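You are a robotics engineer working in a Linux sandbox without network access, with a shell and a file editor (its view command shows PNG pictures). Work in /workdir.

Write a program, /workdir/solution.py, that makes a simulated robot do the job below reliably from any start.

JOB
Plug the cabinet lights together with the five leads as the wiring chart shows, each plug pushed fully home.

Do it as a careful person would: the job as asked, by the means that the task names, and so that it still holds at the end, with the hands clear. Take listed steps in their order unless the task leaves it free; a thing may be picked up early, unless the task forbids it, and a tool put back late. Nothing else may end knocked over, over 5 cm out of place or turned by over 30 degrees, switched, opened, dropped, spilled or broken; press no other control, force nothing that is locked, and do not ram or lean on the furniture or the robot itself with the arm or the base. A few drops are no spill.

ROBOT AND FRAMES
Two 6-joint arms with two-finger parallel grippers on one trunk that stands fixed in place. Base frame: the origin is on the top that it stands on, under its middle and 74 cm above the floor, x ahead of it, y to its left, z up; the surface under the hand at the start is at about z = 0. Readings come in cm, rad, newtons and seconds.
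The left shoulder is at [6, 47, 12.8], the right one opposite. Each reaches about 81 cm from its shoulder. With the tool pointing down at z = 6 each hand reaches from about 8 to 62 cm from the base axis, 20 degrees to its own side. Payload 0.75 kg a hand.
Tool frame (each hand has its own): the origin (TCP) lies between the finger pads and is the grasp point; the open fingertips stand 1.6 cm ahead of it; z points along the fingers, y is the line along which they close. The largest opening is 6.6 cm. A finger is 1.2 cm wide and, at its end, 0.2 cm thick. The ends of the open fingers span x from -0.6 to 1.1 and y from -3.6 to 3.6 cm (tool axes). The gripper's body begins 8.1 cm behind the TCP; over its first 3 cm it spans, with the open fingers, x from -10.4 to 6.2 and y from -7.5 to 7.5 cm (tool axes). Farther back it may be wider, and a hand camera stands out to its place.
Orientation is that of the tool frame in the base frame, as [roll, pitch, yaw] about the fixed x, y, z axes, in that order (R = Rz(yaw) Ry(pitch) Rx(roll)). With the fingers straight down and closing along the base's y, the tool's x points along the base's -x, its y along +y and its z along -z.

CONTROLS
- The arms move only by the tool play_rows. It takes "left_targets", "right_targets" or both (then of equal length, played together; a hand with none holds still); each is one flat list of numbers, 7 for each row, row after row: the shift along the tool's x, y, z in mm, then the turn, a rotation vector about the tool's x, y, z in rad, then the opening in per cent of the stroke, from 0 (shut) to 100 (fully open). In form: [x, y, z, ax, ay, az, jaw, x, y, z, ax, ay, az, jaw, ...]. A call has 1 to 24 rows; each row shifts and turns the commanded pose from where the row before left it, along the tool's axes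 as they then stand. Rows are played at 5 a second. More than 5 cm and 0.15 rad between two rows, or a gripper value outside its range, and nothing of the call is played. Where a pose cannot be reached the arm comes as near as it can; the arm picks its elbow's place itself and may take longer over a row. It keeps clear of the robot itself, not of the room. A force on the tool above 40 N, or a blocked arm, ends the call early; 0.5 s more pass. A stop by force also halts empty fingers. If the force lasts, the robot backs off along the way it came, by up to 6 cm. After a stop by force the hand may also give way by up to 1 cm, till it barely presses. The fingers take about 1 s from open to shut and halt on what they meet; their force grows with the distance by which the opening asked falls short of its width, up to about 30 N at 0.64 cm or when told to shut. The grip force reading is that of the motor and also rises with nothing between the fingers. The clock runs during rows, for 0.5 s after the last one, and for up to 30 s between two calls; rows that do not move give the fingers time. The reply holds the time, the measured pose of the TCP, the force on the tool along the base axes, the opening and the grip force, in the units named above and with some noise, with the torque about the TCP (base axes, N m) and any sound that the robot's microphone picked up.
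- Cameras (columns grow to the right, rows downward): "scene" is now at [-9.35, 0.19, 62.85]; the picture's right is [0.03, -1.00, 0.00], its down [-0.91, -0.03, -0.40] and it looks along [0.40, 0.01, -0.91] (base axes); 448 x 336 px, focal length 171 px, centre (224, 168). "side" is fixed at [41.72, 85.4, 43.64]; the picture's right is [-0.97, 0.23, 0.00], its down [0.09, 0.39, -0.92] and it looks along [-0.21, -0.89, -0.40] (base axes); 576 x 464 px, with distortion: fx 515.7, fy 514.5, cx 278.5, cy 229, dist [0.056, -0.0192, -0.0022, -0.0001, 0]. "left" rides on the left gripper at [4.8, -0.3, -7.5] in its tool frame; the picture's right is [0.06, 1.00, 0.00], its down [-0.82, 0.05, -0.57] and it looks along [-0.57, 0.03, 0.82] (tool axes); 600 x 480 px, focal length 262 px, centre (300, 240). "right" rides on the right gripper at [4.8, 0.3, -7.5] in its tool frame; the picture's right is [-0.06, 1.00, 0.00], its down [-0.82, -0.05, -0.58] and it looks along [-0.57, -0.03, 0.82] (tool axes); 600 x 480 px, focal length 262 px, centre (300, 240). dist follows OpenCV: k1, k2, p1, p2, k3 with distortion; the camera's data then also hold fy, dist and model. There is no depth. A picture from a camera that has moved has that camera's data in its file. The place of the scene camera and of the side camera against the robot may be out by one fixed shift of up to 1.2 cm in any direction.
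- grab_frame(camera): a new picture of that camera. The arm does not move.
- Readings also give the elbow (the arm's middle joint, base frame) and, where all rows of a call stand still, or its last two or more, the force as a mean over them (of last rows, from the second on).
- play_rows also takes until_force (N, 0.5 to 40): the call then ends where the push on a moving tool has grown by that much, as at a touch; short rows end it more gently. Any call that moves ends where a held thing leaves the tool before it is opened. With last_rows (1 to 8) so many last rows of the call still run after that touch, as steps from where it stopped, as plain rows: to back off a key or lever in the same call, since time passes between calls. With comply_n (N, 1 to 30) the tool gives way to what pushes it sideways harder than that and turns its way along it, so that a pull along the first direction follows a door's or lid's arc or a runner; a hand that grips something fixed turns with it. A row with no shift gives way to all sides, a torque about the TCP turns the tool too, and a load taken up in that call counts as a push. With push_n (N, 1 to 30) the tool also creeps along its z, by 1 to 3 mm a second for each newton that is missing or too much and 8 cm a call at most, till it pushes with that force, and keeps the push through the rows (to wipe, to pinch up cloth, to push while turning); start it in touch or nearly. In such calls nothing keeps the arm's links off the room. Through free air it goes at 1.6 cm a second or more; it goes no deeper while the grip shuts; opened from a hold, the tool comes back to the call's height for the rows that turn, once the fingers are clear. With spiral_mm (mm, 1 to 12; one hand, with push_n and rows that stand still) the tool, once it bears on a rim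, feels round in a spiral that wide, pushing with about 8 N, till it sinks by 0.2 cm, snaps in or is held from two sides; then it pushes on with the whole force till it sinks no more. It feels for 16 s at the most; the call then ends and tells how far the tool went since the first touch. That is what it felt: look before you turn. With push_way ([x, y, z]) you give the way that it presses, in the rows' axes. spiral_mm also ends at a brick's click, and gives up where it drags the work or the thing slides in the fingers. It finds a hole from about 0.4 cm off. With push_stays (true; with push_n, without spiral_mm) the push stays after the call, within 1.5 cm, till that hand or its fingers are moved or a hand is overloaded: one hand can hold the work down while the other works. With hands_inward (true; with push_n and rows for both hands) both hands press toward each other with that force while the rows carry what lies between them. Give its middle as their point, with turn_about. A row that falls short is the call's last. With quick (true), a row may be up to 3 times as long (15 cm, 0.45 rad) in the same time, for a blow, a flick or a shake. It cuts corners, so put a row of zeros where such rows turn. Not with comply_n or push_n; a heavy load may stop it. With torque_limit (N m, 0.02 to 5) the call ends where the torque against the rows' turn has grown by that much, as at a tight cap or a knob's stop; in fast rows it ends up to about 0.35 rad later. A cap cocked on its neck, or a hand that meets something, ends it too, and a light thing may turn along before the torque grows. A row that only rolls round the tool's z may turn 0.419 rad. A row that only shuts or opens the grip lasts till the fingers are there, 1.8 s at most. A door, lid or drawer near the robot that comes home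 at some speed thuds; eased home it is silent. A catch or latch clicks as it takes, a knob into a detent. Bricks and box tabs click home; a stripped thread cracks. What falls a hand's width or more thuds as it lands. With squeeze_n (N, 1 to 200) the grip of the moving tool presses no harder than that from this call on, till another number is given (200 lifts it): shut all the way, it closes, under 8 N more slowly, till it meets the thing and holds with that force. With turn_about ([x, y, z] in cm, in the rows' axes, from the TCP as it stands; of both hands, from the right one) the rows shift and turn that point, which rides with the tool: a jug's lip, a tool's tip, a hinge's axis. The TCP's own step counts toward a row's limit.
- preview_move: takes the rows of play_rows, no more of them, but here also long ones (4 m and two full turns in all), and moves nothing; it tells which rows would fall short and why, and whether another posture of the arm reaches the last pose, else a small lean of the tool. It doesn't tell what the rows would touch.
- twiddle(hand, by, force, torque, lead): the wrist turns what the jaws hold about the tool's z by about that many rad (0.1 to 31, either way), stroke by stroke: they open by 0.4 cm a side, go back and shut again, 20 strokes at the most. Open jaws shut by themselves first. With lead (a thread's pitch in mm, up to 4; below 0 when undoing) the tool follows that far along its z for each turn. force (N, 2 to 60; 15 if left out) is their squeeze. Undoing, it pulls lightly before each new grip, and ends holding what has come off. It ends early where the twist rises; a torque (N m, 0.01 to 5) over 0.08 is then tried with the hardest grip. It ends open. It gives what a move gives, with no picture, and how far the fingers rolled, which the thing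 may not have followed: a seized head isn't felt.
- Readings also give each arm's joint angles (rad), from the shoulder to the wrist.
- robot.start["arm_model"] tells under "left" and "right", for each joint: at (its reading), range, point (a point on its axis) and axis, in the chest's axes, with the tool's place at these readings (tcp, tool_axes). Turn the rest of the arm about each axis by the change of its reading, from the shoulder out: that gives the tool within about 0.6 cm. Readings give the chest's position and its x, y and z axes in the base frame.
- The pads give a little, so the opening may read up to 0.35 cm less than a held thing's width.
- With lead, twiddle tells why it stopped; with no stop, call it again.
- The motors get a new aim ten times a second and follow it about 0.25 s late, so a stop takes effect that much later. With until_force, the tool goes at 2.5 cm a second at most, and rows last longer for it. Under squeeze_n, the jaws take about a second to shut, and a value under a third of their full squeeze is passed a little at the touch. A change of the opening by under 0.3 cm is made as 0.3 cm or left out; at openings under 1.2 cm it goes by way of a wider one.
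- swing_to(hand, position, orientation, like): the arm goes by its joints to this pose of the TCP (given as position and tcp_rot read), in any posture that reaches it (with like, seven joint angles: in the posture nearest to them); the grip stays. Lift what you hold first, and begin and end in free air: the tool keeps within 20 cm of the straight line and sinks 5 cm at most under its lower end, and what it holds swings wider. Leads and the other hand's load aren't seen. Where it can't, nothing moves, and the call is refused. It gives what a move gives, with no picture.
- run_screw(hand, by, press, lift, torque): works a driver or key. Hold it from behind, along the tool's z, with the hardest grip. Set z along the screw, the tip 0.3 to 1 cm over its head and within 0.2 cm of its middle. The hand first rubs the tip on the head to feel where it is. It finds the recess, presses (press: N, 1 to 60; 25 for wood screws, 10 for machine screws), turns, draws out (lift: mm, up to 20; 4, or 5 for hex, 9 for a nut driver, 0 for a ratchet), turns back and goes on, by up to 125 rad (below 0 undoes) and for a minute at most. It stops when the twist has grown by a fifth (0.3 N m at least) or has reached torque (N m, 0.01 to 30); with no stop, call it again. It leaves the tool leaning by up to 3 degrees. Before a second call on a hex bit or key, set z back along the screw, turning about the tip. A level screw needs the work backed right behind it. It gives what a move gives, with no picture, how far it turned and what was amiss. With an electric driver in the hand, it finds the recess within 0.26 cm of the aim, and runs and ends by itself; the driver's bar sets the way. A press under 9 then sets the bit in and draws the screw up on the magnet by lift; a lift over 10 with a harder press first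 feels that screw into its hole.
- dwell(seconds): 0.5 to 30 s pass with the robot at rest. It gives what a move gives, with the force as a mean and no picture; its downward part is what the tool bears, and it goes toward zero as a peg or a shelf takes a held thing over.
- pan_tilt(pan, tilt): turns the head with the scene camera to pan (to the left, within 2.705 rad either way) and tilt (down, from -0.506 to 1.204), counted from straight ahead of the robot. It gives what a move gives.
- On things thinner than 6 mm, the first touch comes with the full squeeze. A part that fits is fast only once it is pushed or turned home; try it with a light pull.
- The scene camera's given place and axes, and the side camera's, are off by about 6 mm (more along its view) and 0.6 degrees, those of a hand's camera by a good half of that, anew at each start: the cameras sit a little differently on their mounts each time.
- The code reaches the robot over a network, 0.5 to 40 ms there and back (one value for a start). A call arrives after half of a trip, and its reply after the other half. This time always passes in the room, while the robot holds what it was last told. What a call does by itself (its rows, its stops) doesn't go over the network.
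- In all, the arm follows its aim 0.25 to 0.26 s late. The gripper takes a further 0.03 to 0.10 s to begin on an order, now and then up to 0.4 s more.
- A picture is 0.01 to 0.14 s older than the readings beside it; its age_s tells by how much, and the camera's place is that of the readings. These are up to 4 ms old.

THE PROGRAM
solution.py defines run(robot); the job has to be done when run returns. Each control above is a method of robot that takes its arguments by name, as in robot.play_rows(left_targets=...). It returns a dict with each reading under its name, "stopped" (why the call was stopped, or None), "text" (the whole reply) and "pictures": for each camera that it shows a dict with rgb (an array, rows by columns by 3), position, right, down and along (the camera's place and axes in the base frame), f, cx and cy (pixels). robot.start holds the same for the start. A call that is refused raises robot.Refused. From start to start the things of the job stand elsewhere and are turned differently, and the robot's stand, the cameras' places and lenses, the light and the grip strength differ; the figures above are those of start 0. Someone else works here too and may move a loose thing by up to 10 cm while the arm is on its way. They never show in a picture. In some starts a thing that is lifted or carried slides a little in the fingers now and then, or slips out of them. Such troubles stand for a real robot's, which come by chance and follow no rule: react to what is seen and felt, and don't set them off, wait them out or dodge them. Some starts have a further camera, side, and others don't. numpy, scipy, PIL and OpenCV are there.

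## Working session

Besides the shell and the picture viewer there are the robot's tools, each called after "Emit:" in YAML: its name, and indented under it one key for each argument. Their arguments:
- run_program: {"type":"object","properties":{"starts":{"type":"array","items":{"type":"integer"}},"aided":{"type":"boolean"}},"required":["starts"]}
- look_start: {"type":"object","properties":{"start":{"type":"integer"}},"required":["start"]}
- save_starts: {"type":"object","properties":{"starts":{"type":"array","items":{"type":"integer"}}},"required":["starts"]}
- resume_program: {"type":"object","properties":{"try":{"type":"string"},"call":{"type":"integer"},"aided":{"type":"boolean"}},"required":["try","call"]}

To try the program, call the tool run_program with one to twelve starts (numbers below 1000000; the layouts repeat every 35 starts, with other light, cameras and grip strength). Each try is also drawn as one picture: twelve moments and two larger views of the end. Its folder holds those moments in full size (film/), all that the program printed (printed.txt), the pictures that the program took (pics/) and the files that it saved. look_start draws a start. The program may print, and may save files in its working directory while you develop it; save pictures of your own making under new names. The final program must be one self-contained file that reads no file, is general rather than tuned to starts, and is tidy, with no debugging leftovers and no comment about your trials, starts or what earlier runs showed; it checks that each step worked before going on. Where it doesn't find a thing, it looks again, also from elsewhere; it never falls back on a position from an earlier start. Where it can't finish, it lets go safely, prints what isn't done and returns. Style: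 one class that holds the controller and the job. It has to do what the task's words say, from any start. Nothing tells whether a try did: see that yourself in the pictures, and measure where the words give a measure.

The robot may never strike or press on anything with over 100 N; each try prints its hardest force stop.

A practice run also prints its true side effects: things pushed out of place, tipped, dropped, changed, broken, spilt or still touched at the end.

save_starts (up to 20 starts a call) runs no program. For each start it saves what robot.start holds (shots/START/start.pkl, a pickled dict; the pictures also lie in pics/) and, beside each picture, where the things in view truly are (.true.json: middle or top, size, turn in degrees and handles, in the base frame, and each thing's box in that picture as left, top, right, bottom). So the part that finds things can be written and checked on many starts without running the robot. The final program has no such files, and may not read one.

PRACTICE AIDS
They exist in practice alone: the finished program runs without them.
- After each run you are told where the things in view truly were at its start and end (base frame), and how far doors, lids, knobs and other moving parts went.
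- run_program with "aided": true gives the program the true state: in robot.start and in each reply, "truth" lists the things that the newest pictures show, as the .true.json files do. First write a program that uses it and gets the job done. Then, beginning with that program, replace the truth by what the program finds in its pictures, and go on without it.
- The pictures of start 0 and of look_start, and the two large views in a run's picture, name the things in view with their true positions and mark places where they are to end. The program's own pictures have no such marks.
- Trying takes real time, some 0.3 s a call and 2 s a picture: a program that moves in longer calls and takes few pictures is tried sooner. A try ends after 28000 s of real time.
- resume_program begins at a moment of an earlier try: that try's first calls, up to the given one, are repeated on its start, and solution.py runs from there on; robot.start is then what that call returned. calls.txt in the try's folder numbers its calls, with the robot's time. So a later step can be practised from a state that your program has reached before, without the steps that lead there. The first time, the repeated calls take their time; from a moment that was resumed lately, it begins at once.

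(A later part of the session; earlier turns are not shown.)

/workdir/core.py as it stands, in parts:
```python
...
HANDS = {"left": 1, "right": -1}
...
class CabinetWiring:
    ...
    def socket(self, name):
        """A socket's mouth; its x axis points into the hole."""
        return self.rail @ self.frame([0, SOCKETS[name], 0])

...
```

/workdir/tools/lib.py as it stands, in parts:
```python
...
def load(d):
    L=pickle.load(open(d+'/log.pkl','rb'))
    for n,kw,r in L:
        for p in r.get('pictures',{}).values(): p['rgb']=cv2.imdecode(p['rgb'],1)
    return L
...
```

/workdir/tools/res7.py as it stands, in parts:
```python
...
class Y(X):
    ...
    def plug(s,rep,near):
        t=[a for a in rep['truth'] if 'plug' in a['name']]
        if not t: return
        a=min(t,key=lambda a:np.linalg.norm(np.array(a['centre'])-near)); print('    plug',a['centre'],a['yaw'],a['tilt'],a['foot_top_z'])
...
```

```bash
cd /workdir && cat src/70_plan.py src/80_job.py
```

```text
    # ------------------------------------------------------------------ choosing the next move

    def open_sockets(self, lead):
        """The sockets that a loose end of this lead may go into, each with the socket for its other end."""
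        pairs = [pair for colour, *names in CHART if colour == lead.colour for pair in (names, names[::-1])]
        return [(name, other) for name, other in pairs if name not in self.plugged
                and (other == lead.ends[0].socket if lead.ends[0].socket else other not in self.plugged)]

    def landing(self, at, yaw, inner):
        """How much of any lead lies where the fingertips come down on both sides of a place."""
        spots = np.array(list(product(np.linspace(-0.6, 0.4, 6), np.outer([-1, 1], np.linspace(inner, 1.4, 4)).ravel())))
        places = at + spots[:, :1] * self.way(yaw) + spots[:, 1:] * self.way(yaw + np.pi / 2)
        return np.sort(self.sample(self.table.any, places))[-3:].mean()

    def crowding(self, plug):
        """What other leads and earlier setbacks add to the cost of gripping a plug, and how low the fingers may go."""
        beside = self.landing(plug.at, plug.yaw, 1.0) > 0.6
        top = plug.at + np.linspace(-1.1, 1.1, 12)[:, None] * self.way(plug.yaw)
        covered = max(self.sample(self.table.tints[..., k], top).max() for k in (1, 2) if COLOURS[k] != plug.colour) > 0.6
        touching = any(end is not plug and not end.socket and np.linalg.norm(end.at - plug.at) < 2
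                       for lead in self.leads for end in lead.ends)
        return 3 * beside + 14 * covered + 4 * touching + self.setback(plug.at), 0.5 if beside else 0.17

    def setback(self, at):
        return sum(5 * (np.linalg.norm(place - at, axis=-1) < 1.5) for place in self.setbacks)

    def best_lean(self, hand, plug, turn=0.0):
        best = (np.inf, None)
        for cost, (roll, pitch, yaw) in LEANS:
            if cost < best[0]:
                lean = (roll, pitch, yaw + turn)
                cost += self.effort(hand, self.grip_pose([*plug.at, HALF, 0, 0, plug.yaw], lean))
                best = min(best, (cost, lean), key=lambda choice: choice[0])
        return best

    def best_roll(self, hand, name, pitch=0.0):
        """The cost of plugging into this socket with this hand, and the roll about the pin that it takes."""
        mouth = self.socket(name)
        basic = 0.05 * abs(mouth[1, 3] - self.arms[hand].points[0][1]) + 3 * self.failures[hand, name]
        return min((basic + 12 * abs(roll) + self.effort(hand, self.at_socket(mouth, self.usual_hold(pitch), roll, 0.5)), roll)
                   for roll in (0, -0.2 * HANDS[hand]))

    def awkward(self, hand, at, yaw):
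        """A rough cost of having the hand down at such places and headings."""
        out = at - self.arms[hand].points[0][:2]
        reach, turn = np.linalg.norm(out, axis=-1), np.abs(self.wrap(yaw - np.arctan2(out[..., 1], out[..., 0])))
        to_rail = (self.rail[:2, 3] - at) @ self.rail[:2, 0]
        to_post = np.linalg.norm(at + 2 * self.way(yaw) - POSTS[3][0], axis=-1)
        return 2 * np.maximum([reach - 54, 22 - reach, 6 - to_rail, 15 - to_post, 8 * (turn - 2.6)], 0).sum(0)

    def clutter(self, lead):
        """What it costs a plug of this lead to come to rest at each cell, among the other leads."""
        others = np.uint8(self.table.any > 0.6)
        own = np.r_[[lead.ends[0].at], lead.course, [lead.ends[1].at]]
        cv2.polylines(others, [np.int32((own - GRID[0, 0]) / CELL)[:, ::-1].copy()], False, 0, 17)
        return 25 * cv2.GaussianBlur(np.float32(others), (0, 0), 15)

    def in_loops(self, at):
        """How far these places lie where each lead of the chart will hang, from 0 to 1."""
        x, y = np.moveaxis((at - self.rail[:2, 3]) @ self.rail[:2, :2], -1, 0)
        within = [np.minimum(SOCKETS[first] - y, y - SOCKETS[second]) for _, first, second in CHART]
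        return np.stack([np.clip(1 + side / 4, 0, 1) * np.clip((17 + x) / 4, 0, 1) for side in within], -1)

    def dragged(self, end, puller, length):
        """How a loose plug comes to lie when its cord is pulled to a place."""
        away = end.at - puller
        far = np.linalg.norm(away, axis=-1)
        return Item(at=puller + away * np.minimum(length / far, 1)[..., None],
                    yaw=np.where(far < length, end.yaw, np.arctan2(away[..., 1], away[..., 0])))

    def later(self, lead, plug, name):
        """A rough cost of taking a plug to this socket, once it lies as foreseen."""
        costs = [self.awkward(hand, plug.at, plug.yaw) + self.table.sockets[hand, name][0] for hand in HANDS]
        return np.minimum(np.min(costs, axis=0), SHIFT_COST + 6) + self.sample(lead.clutter, plug.at)

    def prospect(self, lead, move, costs, first, second, name, other):
        """What it comes to if this move is made, a first plug goes into the named socket and the second follows."""
        covers = self.in_loops(first.at)
        if other not in self.plugged:
            second = self.dragged(second, self.apply(self.socket(name), [-6, 0, 0])[:2], CORDS[lead.colour] + 1)
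            costs, covers = costs + self.later(lead, second, other), covers + self.in_loops(second.at)
        job = next(k for k, row in enumerate(CHART) if name in row)
        return Item(move=move, job=job, costs=np.atleast_1d(costs), covers=COVER_COST * np.atleast_2d(covers))

    def insertions(self, lead):
        """The prospects of taking one of this lead's plugs straight to a socket."""
        for (plug, partner), hand in product((lead.ends, lead.ends[::-1]), HANDS):
            gripping, lean = self.best_lean(hand, plug) if plug.score and not plug.socket else (np.inf, None)
            for name, other in self.open_sockets(lead) if lean else []:
                crowding, lowest = self.crowding(plug)
                plugging, roll = self.best_roll(hand, name, lean[1]) if lean[1] else self.table.sockets[hand, name]
                cost = crowding + gripping + plugging + 0.03 * np.linalg.norm(self.socket(name)[:2, 3] - plug.at)
                move = Item(lead=lead, plug=plug, partner=partner, hand=hand, at=plug.at, lean=lean, lowest=lowest,
                            along=0, turn=0, socket=name, roll=roll)
                yield self.prospect(lead, move, cost + 0.2 * lead.doubt, plug, partner, name, other)

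    def holds(self, lead, plug, partner, course):
        """The ways to take hold of a lead at or near a plug, whose cord takes this course."""
        for hand, turn in product(HANDS, (0, np.pi)):
            hold = dict(lead=lead, plug=plug, partner=partner, hand=hand, turn=turn, socket=None)
            if plug.score:
                (crowding, lowest), (cost, lean) = self.crowding(plug), self.best_lean(hand, plug, turn)
                yield Item(**hold, cost=cost + crowding, at=plug.at, yaw=plug.yaw, along=0, lean=lean, lowest=lowest)
            for k in range(3, len(course) - 12, 3):
                step = course[k - 2] - course[k + 2]
                yaw, along = np.arctan2(step[1], step[0]), 0.4 * k - BOOT
                own = self.sample(self.table.tints[..., COLOURS.index(lead.colour)], course[k - 2:k + 3]).min()
                cost = 3 + 0.25 * along + 10 * (self.landing(course[k], yaw, 0.55) > 0.6) + 10 * (own < 0.5)
                cost += self.setback(course[k]) + self.effort(hand, self.tool_pose(*course[k], FINGERTIP, 0, 0, yaw + turn))
                yield Item(**hold, cost=cost, at=course[k], yaw=yaw, along=along)

    def shifts(self, hold, cost):
        """The prospects of laying a lead down elsewhere by this hold, for each of the resting places."""
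        lead, partner, length = hold.lead, hold.partner, CORDS[hold.lead.colour] - hold.along
        away = RESTS - partner.at - BOOT * self.way(partner.yaw)
        yaws, slack = np.arctan2(away[:, 1], away[:, 0]), length - np.linalg.norm(away, axis=1)
        plug = Item(at=RESTS + hold.along * self.way(yaws), yaw=yaws) if hold.along < 7 else self.dragged(hold.plug, RESTS, hold.along)
        costs = cost + 2 * self.awkward(hold.hand, RESTS, yaws + hold.turn) + 0.04 * np.linalg.norm(RESTS - hold.at, axis=1)
        costs += 0.1 * np.maximum(slack - 10, 0) + 10 * (np.linalg.norm(plug.at - hold.plug.at, axis=1) < 4) + self.setback(plug.at)
        costs += 100 * (slack < 3) if partner.socket else 0
        move, moved = Item(**{**vars(hold), "socket": None}, yaws=yaws + hold.turn), self.dragged(partner, RESTS, length + 4)
        for name, other in self.open_sockets(lead):
            for first, second in [(plug, moved), (moved, plug)][:1 if partner.socket else 2]:
                yield self.prospect(lead, move, costs + self.later(lead, first, name), first, second, name, other)

    def prospects(self, lead):
        lead.clutter = self.clutter(lead)
        found = list(self.insertions(lead))
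        for (plug, partner), course in ((lead.ends, lead.course), (lead.ends[::-1], lead.course[::-1])):
            holds = [] if plug.socket else sorted(self.holds(lead, plug, partner, course), key=lambda hold: hold.cost)
            for hold in holds[:3]:
                found += self.shifts(hold, SHIFT_COST + hold.cost + 3 * self.shifted[lead.colour] + 0.2 * lead.doubt)
        return [prospect for prospect in found if np.isfinite(prospect.costs).any()]

    @staticmethod
    def cheapest(prospects, done):
        """The best of these prospects when these jobs come before it: its cost, itself and its resting place's number."""
        totals = [prospect.costs + prospect.covers[:, list(done)].sum(1) for prospect in prospects]
        best = np.argmin([total.min() for total in totals])
        return totals[best].min(), prospects[best], totals[best].argmin()

    def best_order(self, prospects, left, done, known):
        """The cheapest way to finish the leads that are left: its cost, and a prospect with a resting place for each."""
        if (left, done) not in known:
            choices = []
            for k, job in product(left, set(range(len(CHART))) - done):
                fitting = [prospect for prospect in prospects[k] if prospect.job == job]
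                if fitting:
                    cost, *step = self.cheapest(fitting, done)
                    rest, steps = self.best_order(prospects, left - {k}, done | {job}, known)
                    waiting = sum(bool(self.leads[other].ends[0].socket) for other in left - {k})
                    choices.append((cost + 8 * waiting + 0.9 * rest, [step, *steps]))
            known[left, done] = min(choices, key=lambda choice: choice[0], default=(40 * len(left), []))
        return known[left, done]

    def can_rest(self, prospect, index):
        """Works out the pose in which a shift ends. Rules the place out if the hand can't take that pose."""
        move = prospect.move
        move.goal = self.tool_pose(*RESTS[index], 2.2, 0, 0, move.yaws[index])
        if np.isinf(self.effort(move.hand, move.goal)):
            prospect.costs[index] = np.inf
        return np.isfinite(prospect.costs[index])

    def next_move(self):
        """The first move of the best order, or a later shift whose lead would be covered by then."""
        self.table.sockets = {(hand, name): self.best_roll(hand, name) for hand in HANDS for name in set(SOCKETS) - self.plugged}
        prospects = [self.prospects(lead) for lead in self.leads]
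        for _ in range(40):
            steps = self.best_order(prospects, frozenset(range(len(prospects))), frozenset(), {})[1]
            if not steps:
                break
            early = [(prospect, index) for k, (prospect, index) in enumerate(steps) if not prospect.move.socket
                     and any(self.in_loops(prospect.move.at)[before.job] > 0.3 for before, _ in steps[:k])]
            prospect, index = (early + steps)[0]
            self.steps = steps  # dev
            if prospect.move.socket or self.can_rest(prospect, index):
                return prospect.move
        return None

    def resting_pose(self, move):
        """Where to lay down a plug that didn't go in, or None."""
        partner = move.partner
        if not partner.socket:
            partner = Item(**vars(self.dragged(partner, self.socket(move.socket)[:2, 3], CORDS[move.lead.colour] + 4)), socket=None)
        prospects = list(self.shifts(Item(**{**vars(move), "partner": partner}), 0))
        for _ in range(40):
            _, prospect, index = self.cheapest(prospects, [])
            if self.can_rest(prospect, index):
                return prospect.move.goal
        return None
    # ------------------------------------------------------------------ the job

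    def scan(self, hand, stances):
        """Views from these stances, which are given for the left hand, with angles in degrees."""
        self.park("left" if hand == "right" else "right")
        self.rise(hand, 12)
        self.anchor(hand)
        self.arms[hand].jaw, side, views = STROKE, HANDS[hand], []
        for x, y, z, roll, pitch, yaw in stances:
            if self.travel(hand, self.tool_pose(x, side * y, z, *np.radians([side * roll, pitch, side * yaw])), step=4.0):
                views.append(self.look(hand))
        return views

    def survey(self, first, aside):
        """Views of the whole table, starting with that hand, from stances that are moved aside by so much."""
        stances = np.add(SURVEY, [0, aside, 0, 0, 0, 0])
        return [view for hand in sorted(HANDS, key=lambda hand: hand != first) for view in self.scan(hand, stances)]

    def get_bearings(self):
        """Learns the arms' errors and finds the rail. Gives views of the table, or None."""
        for hand in HANDS:
            self.anchor(hand)
        table, close = [], []
        for attempt in range(2):
            for hand in HANDS:
                table += self.scan(hand, np.add(SURVEY, [0, 3 * attempt, 2 * attempt, 0, 0, 0]))
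                close += self.scan(hand, np.add(CLOSE_SCAN, [0, 4 * attempt, attempt, 0, 0, 0]))
            if self.calibrate(table + close) < 0.4 and self.find_rail(table + close):
                return table
        return None

    def take_stock(self, views):
        """Finds which plugs are still in their sockets, and how the unfinished leads lie."""
        for colour, *names in CHART:
            for name in self.plugged & set(names):
                if self.is_empty(views, name, colour):
                    self.plugged.remove(name)
        tints, seen = self.chart(views)
        self.leads = self.find_leads(tints, seen)
        self.table = Item(tints=tints, any=tints.max(2))

    def connect(self, move):
        """Takes a plug to its socket. One that sits badly in the fingers or won't go in is laid down in the open."""
        hand, partner = move.hand, move.partner
        held = self.take_plug(hand, move.plug, move.lean, move.lowest)
        if held is None:
            return False
        self.look(hand)  # dev
        self.robot.note("held", held=held)
        if self.state[hand + "_width"] < 1.17:
            slack = partner.at + 3 * BOOT * self.way(partner.yaw) if partner.socket else move.at - 5 * self.way(move.plug.yaw)
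            if not self.carry(hand, self.at_socket(self.socket(move.socket), held, move.roll, -2.6), slack):
                return False
            if self.plug_in(hand, move.socket, held, move.roll):
                self.plugged.add(move.socket)
                return True
            self.failures[hand, move.socket] += 1
        if 0.12 < self.state[hand + "_width"] < 1.9:
            self.glide(hand, self.frame(-1.5 * self.rail[:3, 0]) @ self.tool(hand), step=0.8)
            goal = self.resting_pose(move)
            if goal is not None:
                self.lay_down(hand, goal)
                return False
        self.let_go(hand)
        return False

    def shift(self, move):
        """Moves a lead, by its plug or by its cord, to where it is easier to take."""
        self.shifted[move.lead.colour] += 1
        if move.along:
            taken = self.take_cord(move.hand, move, move.lead.colour)
        else:
            taken = self.take_plug(move.hand, move.plug, move.lean, move.lowest) is not None
        return taken and self.lay_down(move.hand, move.goal)

    def work(self):
        views = self.get_bearings()
        if views is None:
            print("The rail's sockets could not be found.")
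            return
        stalled, hand = 0, "left"
        for _ in range(MOVES):
            self.take_stock(views)
            move = self.next_move()
            self.robot.note("plan", tints=cv2.imencode(".png", np.uint8(255 * self.table.tints))[1], leads=[Item(**{k: v for k, v in vars(l).items() if k != "clutter"}) for l in self.leads], move=move and Item(**{**vars(move), "lead": Item(**{k: v for k, v in vars(move.lead).items() if k != "clutter"})}), plugged=set(self.plugged), arms=pickle.dumps(self.arms), rail=self.rail, setbacks=list(self.setbacks), order=[(p.job, bool(p.move.socket), p.costs[i]) for p, i in getattr(self, "steps", [])], more=dict(misses=self.misses.copy(), failures=self.failures.copy(), shifted=self.shifted.copy(), unsure=set(self.unsure)))
            if len(self.plugged) == len(SOCKETS) or stalled > 14:
                break
            stalled += 1
            if move is not None:
                hand = move.hand
                if not (self.connect(move) if move.socket else self.shift(move)):
                    self.setbacks.append(move.at)
                elif move.socket:
                    stalled, self.setbacks = 0, []
                    self.shifted.clear()
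            views = self.survey(hand, (0, 2, -2)[stalled % 3])

    def run(self):
        self.work()
        for hand in HANDS:
            self.park(hand)
        for colour, *names in CHART:
            if not self.plugged >= set(names):
                print(f"Not done: the {colour} lead from {names[0]} to {names[1]}.")
        for name in self.unsure & self.plugged:
            print(f"The plug in {name} wasn't heard to snap home.")
```

```bash
cd /workdir && cat tools/build.py tools/job.py tools/devwrap.py tools/rep.py tools/plans.py tools/calls.py tools/resume.py tools/lib.py
```

```text
import sys,glob
parts=[open(f).read() for f in sorted(glob.glob('/workdir/src/[0-9]*.py'))]
s=parts[0]+''.join('\n'+p for p in parts[1:])
open('/workdir/core.py','w').write(s)
if len(sys.argv)>1 and sys.argv[1]=='final': open('/workdir/solution.py','w').write(s)
elif len(sys.argv)>1: open('/workdir/solution.py','w').write(s+'\n'+open('/workdir/tools/devwrap.py').read()+'\n'+open(sys.argv[1]).read())
def main(r):
    s=CabinetWiring(r); r.job=s
    def trace(name):
        f=getattr(s,name)
        def g(*a,**k):
            n=r.n; out=f(*a,**k); r.note('ret',name=name,out=out,first=n,args=[x for x in a if isinstance(x,(str,float,int,tuple,np.ndarray))]); return out
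        setattr(s,name,g)
    for n in ('calibrate','find_rail','inspect','clasp','take_plug','take_cord','carry','press','plug_in','connect','shift','wiggle','push_home','lay_down'): trace(n)
    try: s.run()
    finally:
        r.note('end',arms=s.arms,rail=s.rail,plugged=s.plugged)
        print('plugged',len(s.plugged),'calls',r.n)
import pickle, traceback, time
np.set_printoptions(precision=2, suppress=True, linewidth=200)
class Logged:
    """dev only: records every call and reply"""
    def __init__(s, robot):
        s._r=robot; s.start=robot.start; s.Refused=robot.Refused; s.log=[]; s.n=0; s.keep('start',{},robot.start)
    def keep(s,name,kw,rep):
        r=dict(rep); r['pictures']={c:dict(p,rgb=cv2.imencode('.png',p['rgb'])[1]) for c,p in rep.get('pictures',{}).items()}
        s.log.append((name,kw,r))
    def note(s,tag,**kw): s.log.append(('note',dict(kw,tag=tag,call=s.n),{}))
    def __getattr__(s,name):
        f=getattr(s._r,name)
        def call(**kw):
            s.n+=1; rep=f(**kw); s.keep(name,kw,rep); return rep
        return call
    def save(s): pickle.dump(s.log,open('log.pkl','wb'))
def run(robot):
    r=Logged(robot)
    try: main(r)
    except Exception: print(traceback.format_exc()[-1500:])
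    r.save(); print('cpu %.0f'%time.process_time())
from lib import *
import core,os
from core import *
def raw(d): return pickle.load(open(d+'/log.pkl','rb'))
def report(d,verbose=0):
    L=raw(d); line=''; pr=[]; print('==',d)
    for n,kw,r in L:
        if n=='note':
            t=kw['tag']
            if t=='plan':
                m=kw['move']
                if line: print(line)
                line='c%d [%s] '%(kw['call'],' '.join('%s%d:%.0f'%(l.colour[0],len(l.ends),l.doubt) for l in kw['leads']))
                if m: line+='%s %s (%.0f,%.0f,%.0f°) $%.0f >%s '%(m.hand[0],m.lead.colour[0],*m.plug.at,np.degrees(m.plug.yaw),m.cost,(m.socket[:3]+m.socket[-2:]+(' lean%s'%(m.lean,) if any(m.lean) else '')+(' roll' if m.roll else '')+(' high' if m.lowest>.3 else '')) if m.socket else 'SHIFT along %.0f turn %.0f to %s'%(m.hold.along,m.hold.turn,m.goal[:2,3]))
            elif t=='press': pr.append(kw)
            elif t=='aim' and verbose: line+='hole%s '%(None if kw['hole'] is None else kw['hole'][1:])
            elif t=='ret':
                nm,o=kw['name'],kw['out']
                if nm=='calibrate': line+='cal %.2f '%o
                elif nm=='inspect': line+='insp None ' if o is None else ('z%.2f p%.0f '%(o[2],np.degrees(o[4])) if o[2]>.75 or o[4] or verbose else '')
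                elif nm=='press':
                    line+='P(%.0fN %.2f%s) '%(pr[-1]['force'],pr[-1]['depth'],'' if o else ' MISS')+(' '.join('%.2f'%q['depth'] for q in pr)+' %s '%pr[0]['off'] if verbose else ''); pr=[]
                elif nm in('clasp','carry','take_cord','find_rail','shift') and not o: line+=nm.upper()+'-FAIL(c%d) '%kw['call']
                elif nm=='settle' and verbose>1: line+='s%.2f/%d '%(o,kw['call']-kw['first'])
        elif r.get('stopped'): line+='STOP[%s] '%r['stopped'][:40]
        elif 'now the measured' in r.get('text',''): line+='SHORT '
    print(line)
if __name__=='__main__':
    for d in sys.argv[2:]: report(d,int(sys.argv[1]))
# usage: plans.py RUN:call ... : the chart and the chosen move at the plan made at (or before) that call
from lib import *
from core import *
ims=[]
for arg in sys.argv[1:]:
    d,call=arg.split(':'); L=pickle.load(open('runs/'+d+'/log.pkl','rb')); s=CabinetWiring(Fake(L))
    kw=[kw for n,kw,r in L if n=='note' and kw['tag']=='plan' and kw['call']<=int(call)][-1]; s.rail=kw['rail']
    im=paint(np.float32(cv2.imdecode(kw['tints'],1))/255)
    px=lambda p:tuple(np.int32((np.asarray(p)[:2]-GRID[0,0])/CELL)[::-1])
    for n in SOCKETS: cv2.circle(im,px(s.socket(n)[:2,3]),5,(0,255,0) if n in kw['plugged'] else (90,90,255),-1)
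    for l in kw['leads']:
        for p in l.course[::2]: cv2.circle(im,px(p),1,(0,200,255),-1)
        for e in l.ends: cv2.arrowedLine(im,px(e.at),px(e.at+3*s.way(e.yaw)),(0,255,0),1)
    m=kw['move']
    if m: cv2.line(im,px(m.plug.at if m.socket else m.hold.at),px(s.socket(m.socket)[:2,3] if m.socket else m.goal[:2,3]),(255,0,255),1)
    im=np.ascontiguousarray(im[80:480,120:1080][::-1,::-1]); cv2.putText(im,arg,(2,14),0,.5,(0,255,255)); ims.append(im)
ims+=[0*ims[0]]*(len(ims)%2); save('a',np.vstack([np.hstack(ims[i:i+2]) for i in range(0,len(ims),2)]))
from lib import *
from core import *
# usage: calls.py RUN first last : one line a call
d=sys.argv[1]; a,b=int(sys.argv[2]),int(sys.argv[3])
L=pickle.load(open(d+'/log.pkl','rb')); s=CabinetWiring(Fake(L)); c=0
s.arms=[kw for n,kw,r in L if n=='note' and kw['tag']=='end'][0]['arms']
np.set_printoptions(formatter={'float':lambda x:'%.2f'%x})
for n,kw,r in L[1:]:
    if n=='note':
        if a<=c<=b and kw['tag']=='ret': print('   ret',kw['name'],kw['out'] if np.ndim(kw['out'])<2 else s.stance(DOWN@kw['out']))
        continue
    c+=1
    if 'left_position' in r: s.state=r
    if not a<=c<=b: continue
    if n=='grab_frame': print(c,'look',kw['camera']); continue
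    h=kw.get('hand') or ('left' if 'left_targets' in kw else 'right'); st=s.stance(s.tool(h)@DOWN)
    extra=[l for l in r['text'].split('\n') if not l.startswith(('left','right','time','chest','head'))]
    print(c,h[0],'n%d'%(len(kw.get(h+'_targets',[]))//7),st[:3],np.int32(np.degrees(st[3:])),'w%.2f'%r[h+'_width'],'F',np.int32(r[h+'_contact_force']),'q2 %.2f'%r[h+'_joint angles'][3],' '.join(extra)[:330])
# usage: resume.py RUN CALL MAIN.py : builds a dev solution.py that goes on from that call with the job's state as it was
from lib import *
from core import *
import base64,subprocess,zlib
d,call,main=sys.argv[1],int(sys.argv[2]),sys.argv[3]
L=pickle.load(open('runs/'+d+'/log.pkl','rb')); s=CabinetWiring(Fake(L)); c=0; X={}
for n,kw,r in L[1:]:
    if n=='note':
        if kw['tag']=='plan':
            s.arms=pickle.loads(kw['arms']); X.update(rail=kw['rail'],plugged=kw['plugged'],leads=kw['leads'],setbacks=kw['setbacks'],move=kw['move']); X.update(kw.get('more',{}))
            cmd={h:s.chain(h,s.arms[h].command)[0] for h in HANDS}
        if kw['tag']=='aim': X.update(held=kw['held'],mouth=kw['mouth'])
        if kw['tag']=='held': X.update(held=kw['held'])
        continue
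    if c==call: break
    c+=1
    if 'left_position' in r: s.state=r
    if 'rail' not in X: continue
    for h in HANDS:
        if n=='play_rows' and h+'_targets' in kw:
            for row in np.reshape(kw[h+'_targets'],(-1,7)): cmd[h]=cmd[h]@s.frame(row[:3]/10,row[3:6]); s.arms[h].jaw=row[6]*STROKE/100
            if r['stopped']: cmd[h]=s.read_pose(h)
        if n=='swing_to' and kw['hand']==h: cmd[h]=s.posed([*kw['position'],*kw['orientation']])
for h in HANDS: s.arms[h].command=s.solve(h,cmd[h],s.joints(h),truly=False)
X.update(arms=s.arms,state={k:v for k,v in s.state.items() if k!='pictures'})
start=dict(L[0][2]); start['pictures']={c:{k:v for k,v in p.items() if k!='rgb'} for c,p in start['pictures'].items()}
blob=base64.b64encode(zlib.compress(pickle.dumps((start,X)))).decode()
open('tmp/resumed.py','w').write('''import base64,zlib
def restore(r):
    start,X=pickle.loads(zlib.decompress(base64.b64decode(%r)))
    r.start=start; r.log[0]=('start',{},start); s=CabinetWiring(r); s.__dict__.update(X); return s
'''%blob+open(main).read())
subprocess.run(['python3','tools/build.py','tmp/resumed.py']); print('built',len(blob))
import sys,pickle,glob,time,numpy as np,cv2
sys.path.insert(0,'/workdir'); sys.path.insert(0,'/workdir/tools')
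from mont import montage
np.set_printoptions(precision=2, suppress=True, linewidth=200)
def load(d):
    L=pickle.load(open(d+'/log.pkl','rb'))
    for n,kw,r in L:
        for p in r.get('pictures',{}).values(): p['rgb']=cv2.imdecode(p['rgb'],1)
    return L
class Fake:
    Refused=RuntimeError
    def __init__(s,L): s.start=L[0][2]
def plugs(rep): return [t for t in rep.get('truth',[]) if 'plug' in t['name']]
def save(n,im): cv2.imwrite('/workdir/tmp/'+n+'.png',np.ascontiguousarray(im[...,::-1]) if im.ndim==3 else im)
def views_of(s,L):
    V=[]
    for n,kw,r in L:
        if 'left_position' in r: s.state=r
        if n=='grab_frame':
            for h,p in r['pictures'].items():
                if h in('left','right'):
                    v=s.new_view(h,p); v.truth=r.get('truth',[]); V.append(v)
    return V
def cal(st):
    from core import CabinetWiring
    L=load('/workdir/runs/011_start%d'%st); s=CabinetWiring(Fake(L))
    s.arms,V=pickle.load(open('/workdir/tmp/cal%d.pkl'%st,'rb'))
    return s,V,L
def paint(t,seen=None):
    im=np.uint8(np.clip(t@np.array([[255,255,255],[255,220,0],[255,30,30]]),0,255))
    if seen is not None: im[~seen]=(0,0,70)
    return np.ascontiguousarray(im)
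def draw_plug(s,v,pose,size=50,sc=4,gamma=0.7,img=None):
    c=s.project(v,pose[:3,3]).round().astype(int); im=np.pad(v.rgb if img is None else img,((200,200),(200,200),(0,0)))
    c=np.clip(c,-100,[700,580]); im=im[c[1]+200-size:c[1]+200+size,c[0]+200-size:c[0]+200+size]
    im=cv2.resize(np.uint8(255*(im/255)**gamma),None,fx=sc,fy=sc,interpolation=cv2.INTER_CUBIC)
    P,N=s.outline(v,pose); P=np.r_[P,[[2.2,0,0],[1.2,0,.6],[-1.2,0,.6]]]
    for u in s.project(v,s.apply(pose,P)): cv2.circle(im,tuple(np.int32((u-c+size+.5)*sc)),1,(0,255,0),-1)
    return im
```

```bash
cd /workdir && cat > tools/rep.py <<'EOF'
from lib import *
import core,os
from core import *
def raw(d): return pickle.load(open(d+'/log.pkl','rb'))
def report(d,verbose=0):
    L=raw(d); line=''; pr=[]; print('==',d); out=[]; T=0
    for n,kw,r in L:
        T=r.get('time',T)
        if n=='note':
            t=kw['tag']
            if t=='plan':
                m=kw['move']
                if line: out.append(line)
                line='c%d [%s] '%(kw['call'],' '.join('%s%s%.0f'%(l.colour[0],'' if l.ends[1].score else '?',l.doubt) for l in kw['leads']))
                if m: line+='%s %s (%.0f,%.0f,%.0f°) >%s '%(m.hand[0],m.lead.colour[0],*m.plug.at,np.degrees(m.plug.yaw),(m.socket[:3]+m.socket[-2:]+(' lean%s'%(m.lean,) if any(m.lean) else '')+(' roll' if m.roll else '')+(' high' if m.lowest>.3 else '')) if m.socket else 'SHIFT along %.0f turn %.0f to %s'%(m.along,m.turn,np.int32(m.goal[:2,3])))
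                else: line+='none plugged %d '%len(kw['plugged'])
            elif t=='press': pr.append(kw)
            elif t=='held': line+='w%.2f '%W[m.hand] if W[m.hand]>1.12 or W[m.hand]<1.05 else ''
            elif t=='aim' and verbose>1: line+='hole%s '%(None if kw['hole'] is None else kw['hole'][1:])
            elif t=='ret':
                nm,o=kw['name'],kw['out']
                if nm=='calibrate': line+='cal %.2f '%o
                elif nm=='inspect': line+='insp None ' if o is None else ('z%.2f p%.0f '%(o[2],np.degrees(o[4])) if o[2]>.75 or o[4] or verbose>1 else '')
                elif nm=='press':
                    line+='P(%.0fN %.2f%s) '%(pr[-1]['force'],pr[-1]['depth'],'' if o else ' MISS c%d'%kw['call'])+(' '.join('%.2f'%q['depth'] for q in pr)+' %s '%pr[0]['off'] if verbose>1 else ''); pr=[]
                elif nm in('wiggle','push_home'): line+='%s:%d '%(nm,o)
                elif nm in('clasp','carry','take_cord','find_rail','shift','lay_down') and not o: line+=nm.upper()+'-FAIL(c%d) '%kw['call']
        else:
            if 'left_width' in r: W={h:r[h+'_width'] for h in HANDS}
            if r.get('stopped'): line+='STOP[%s] '%r['stopped'][:24]
            elif 'now the measured' in r.get('text',''): line+='SHORT '
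    out.append(line)
    clean=lambda l: 'P(' in l and not any(k in l for k in('MISS','FAIL','STOP','SHORT',' z',' w1.',' w0.','?'))
    for l in out:
        if verbose or not clean(l): print(l)
    print('   moves',len(out)-2,'clean',sum(map(clean,out)),'time %.0f'%T)
if __name__=='__main__':
    for d in sys.argv[2:]: report(d,int(sys.argv[1]))
EOF
sed -i 's/px(m.plug.at if m.socket else m.hold.at)/px(m.at)/' tools/plans.py
python3 tools/build.py tools/job.py && python3 -c "import ast;ast.parse(open('solution.py').read())" && cat tmp/e1.py && ./py tmp/e1.py 2>&1 | tail -30
```

```text
from d1 import *
import time
def fix(s,t):
    for l in s.leads:
        if len(l.ends)<2:
            st=l.course[-1]-l.course[-4]; l.ends.append(Item(colour=l.colour,at=l.course[-1],yaw=np.arctan2(st[1],st[0]),score=0,socket=None))
    s.setbacks=[]; s.table=Item(tints=t,any=t.max(2))
def say(s,p,i):
    m=p.move; return '%s:%s(%.0f,%.0f)%s$%.0f'%(m.hand[0],m.lead.colour[0],*m.plug.at,'>'+m.socket[:3]+m.socket[-2:] if m.socket else ' a%.0f to(%.0f,%.0f) job%d'%(m.along,*RESTS[i],p.job),p.costs[i])
if __name__=='__main__':
  for d,c in [('015_start%d'%k,57) for k in range(9)]+[('015_start7',795),('015_start6',686),('015_start6',787),('015_start4',811),('015_start1',560)]:
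    s,t,kw=at_plan(d,c); fix(s,t); t0=time.time(); m=s.next_move()
    print(d[-1],c,'%.1fs'%(time.time()-t0),' | '.join(('*' if p.move is m else '')+say(s,p,i) for p,i in s.steps))
0 57 4.9s *r:w(23,1)>lig A$6 | l:w(30,20)>spl B$7 | l:w(18,12)>spl C$11 | l:r(11,32) a6 to(25,30) job4$18 | l:y(12,-7) a0 to(16,27) job3$19
1 57 4.7s *r:w(28,4)>lig A$5 | r:w(30,-19)>lig B$6 | l:r(15,30)>driUT$6 | r:w(15,-30)>lig C$12 | r:y(27,-34) a0 to(13,-6) job3$28
2 57 5.2s l:y(8,4)>senUT$8 | r:w(28,-1)>lig A$5 | l:w(31,26)>spl C$7 | l:w(16,13)>spl B$5 | *l:r(22,16) a0 to(16,0) job4$11
3 57 5.6s r:w(19,-12)>lig A$6 | r:w(29,-19)>lig B$4 | l:r(23,13) a0 to(16,3) job4$15 | l:y(14,-3) a0 to(19,24) job3$15 | *l:w(23,1) a0 to(16,6) job2$15
4 57 3.4s r:w(28,-22)>lig C$11 | *l:y(20,-12) a0 to(19,27) job3$19 | r:w(23,-35)>lig B$16 | r:w(15,3)>lig A$10 | l:r(9,7)>senIN$17
5 57 3.6s r:y(23,-13)>splIN$12 | l:w(30,32)>spl A$13 | l:w(27,17)>spl B$11 | l:r(13,21)>driUT$11 | *l:w(27,3) a0 to(13,9) job2$17
6 57 4.8s r:w(31,-16)>lig B$7 | l:r(9,25)>driUT$6 | r:w(27,6)>lig C$11 | *l:y(25,-7) a0 to(22,30) job3$16 | l:w(16,8)>spl A$6
7 57 4.4s l:r(21,23)>driUT$4 | r:w(24,-3)>lig A$11 | r:w(33,-23)>lig C$11 | r:w(8,-30) a5 to(25,-33) job1$17 | *r:y(26,-14) a0 to(13,-12) job3$27
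8 57 5.0s *r:w(24,-6)>lig A$5 | r:w(29,-21)>lig B$6 | l:r(8,24)>driUT$6 | r:w(28,-35)>lig C$5 | l:y(17,-5) a0 to(25,36) job3$18
7 795 2.1s r:w(31,6) a4 to(25,0) job2$16 | r:w(8,-30) a5 to(25,-33) job1$17 | *r:y(26,-14) a0 to(13,-12) job3$25
6 686 0.7s *l:y(25,-7) a0 to(22,30) job3$18
6 787 0.3s *r:y(29,-12) a0 to(16,0) job3$17
4 811 0.3s *r:w(28,7) a12 to(13,-18) job2$18
1 560 0.6s *l:y(18,-10) a0 to(25,33) job3$16
```

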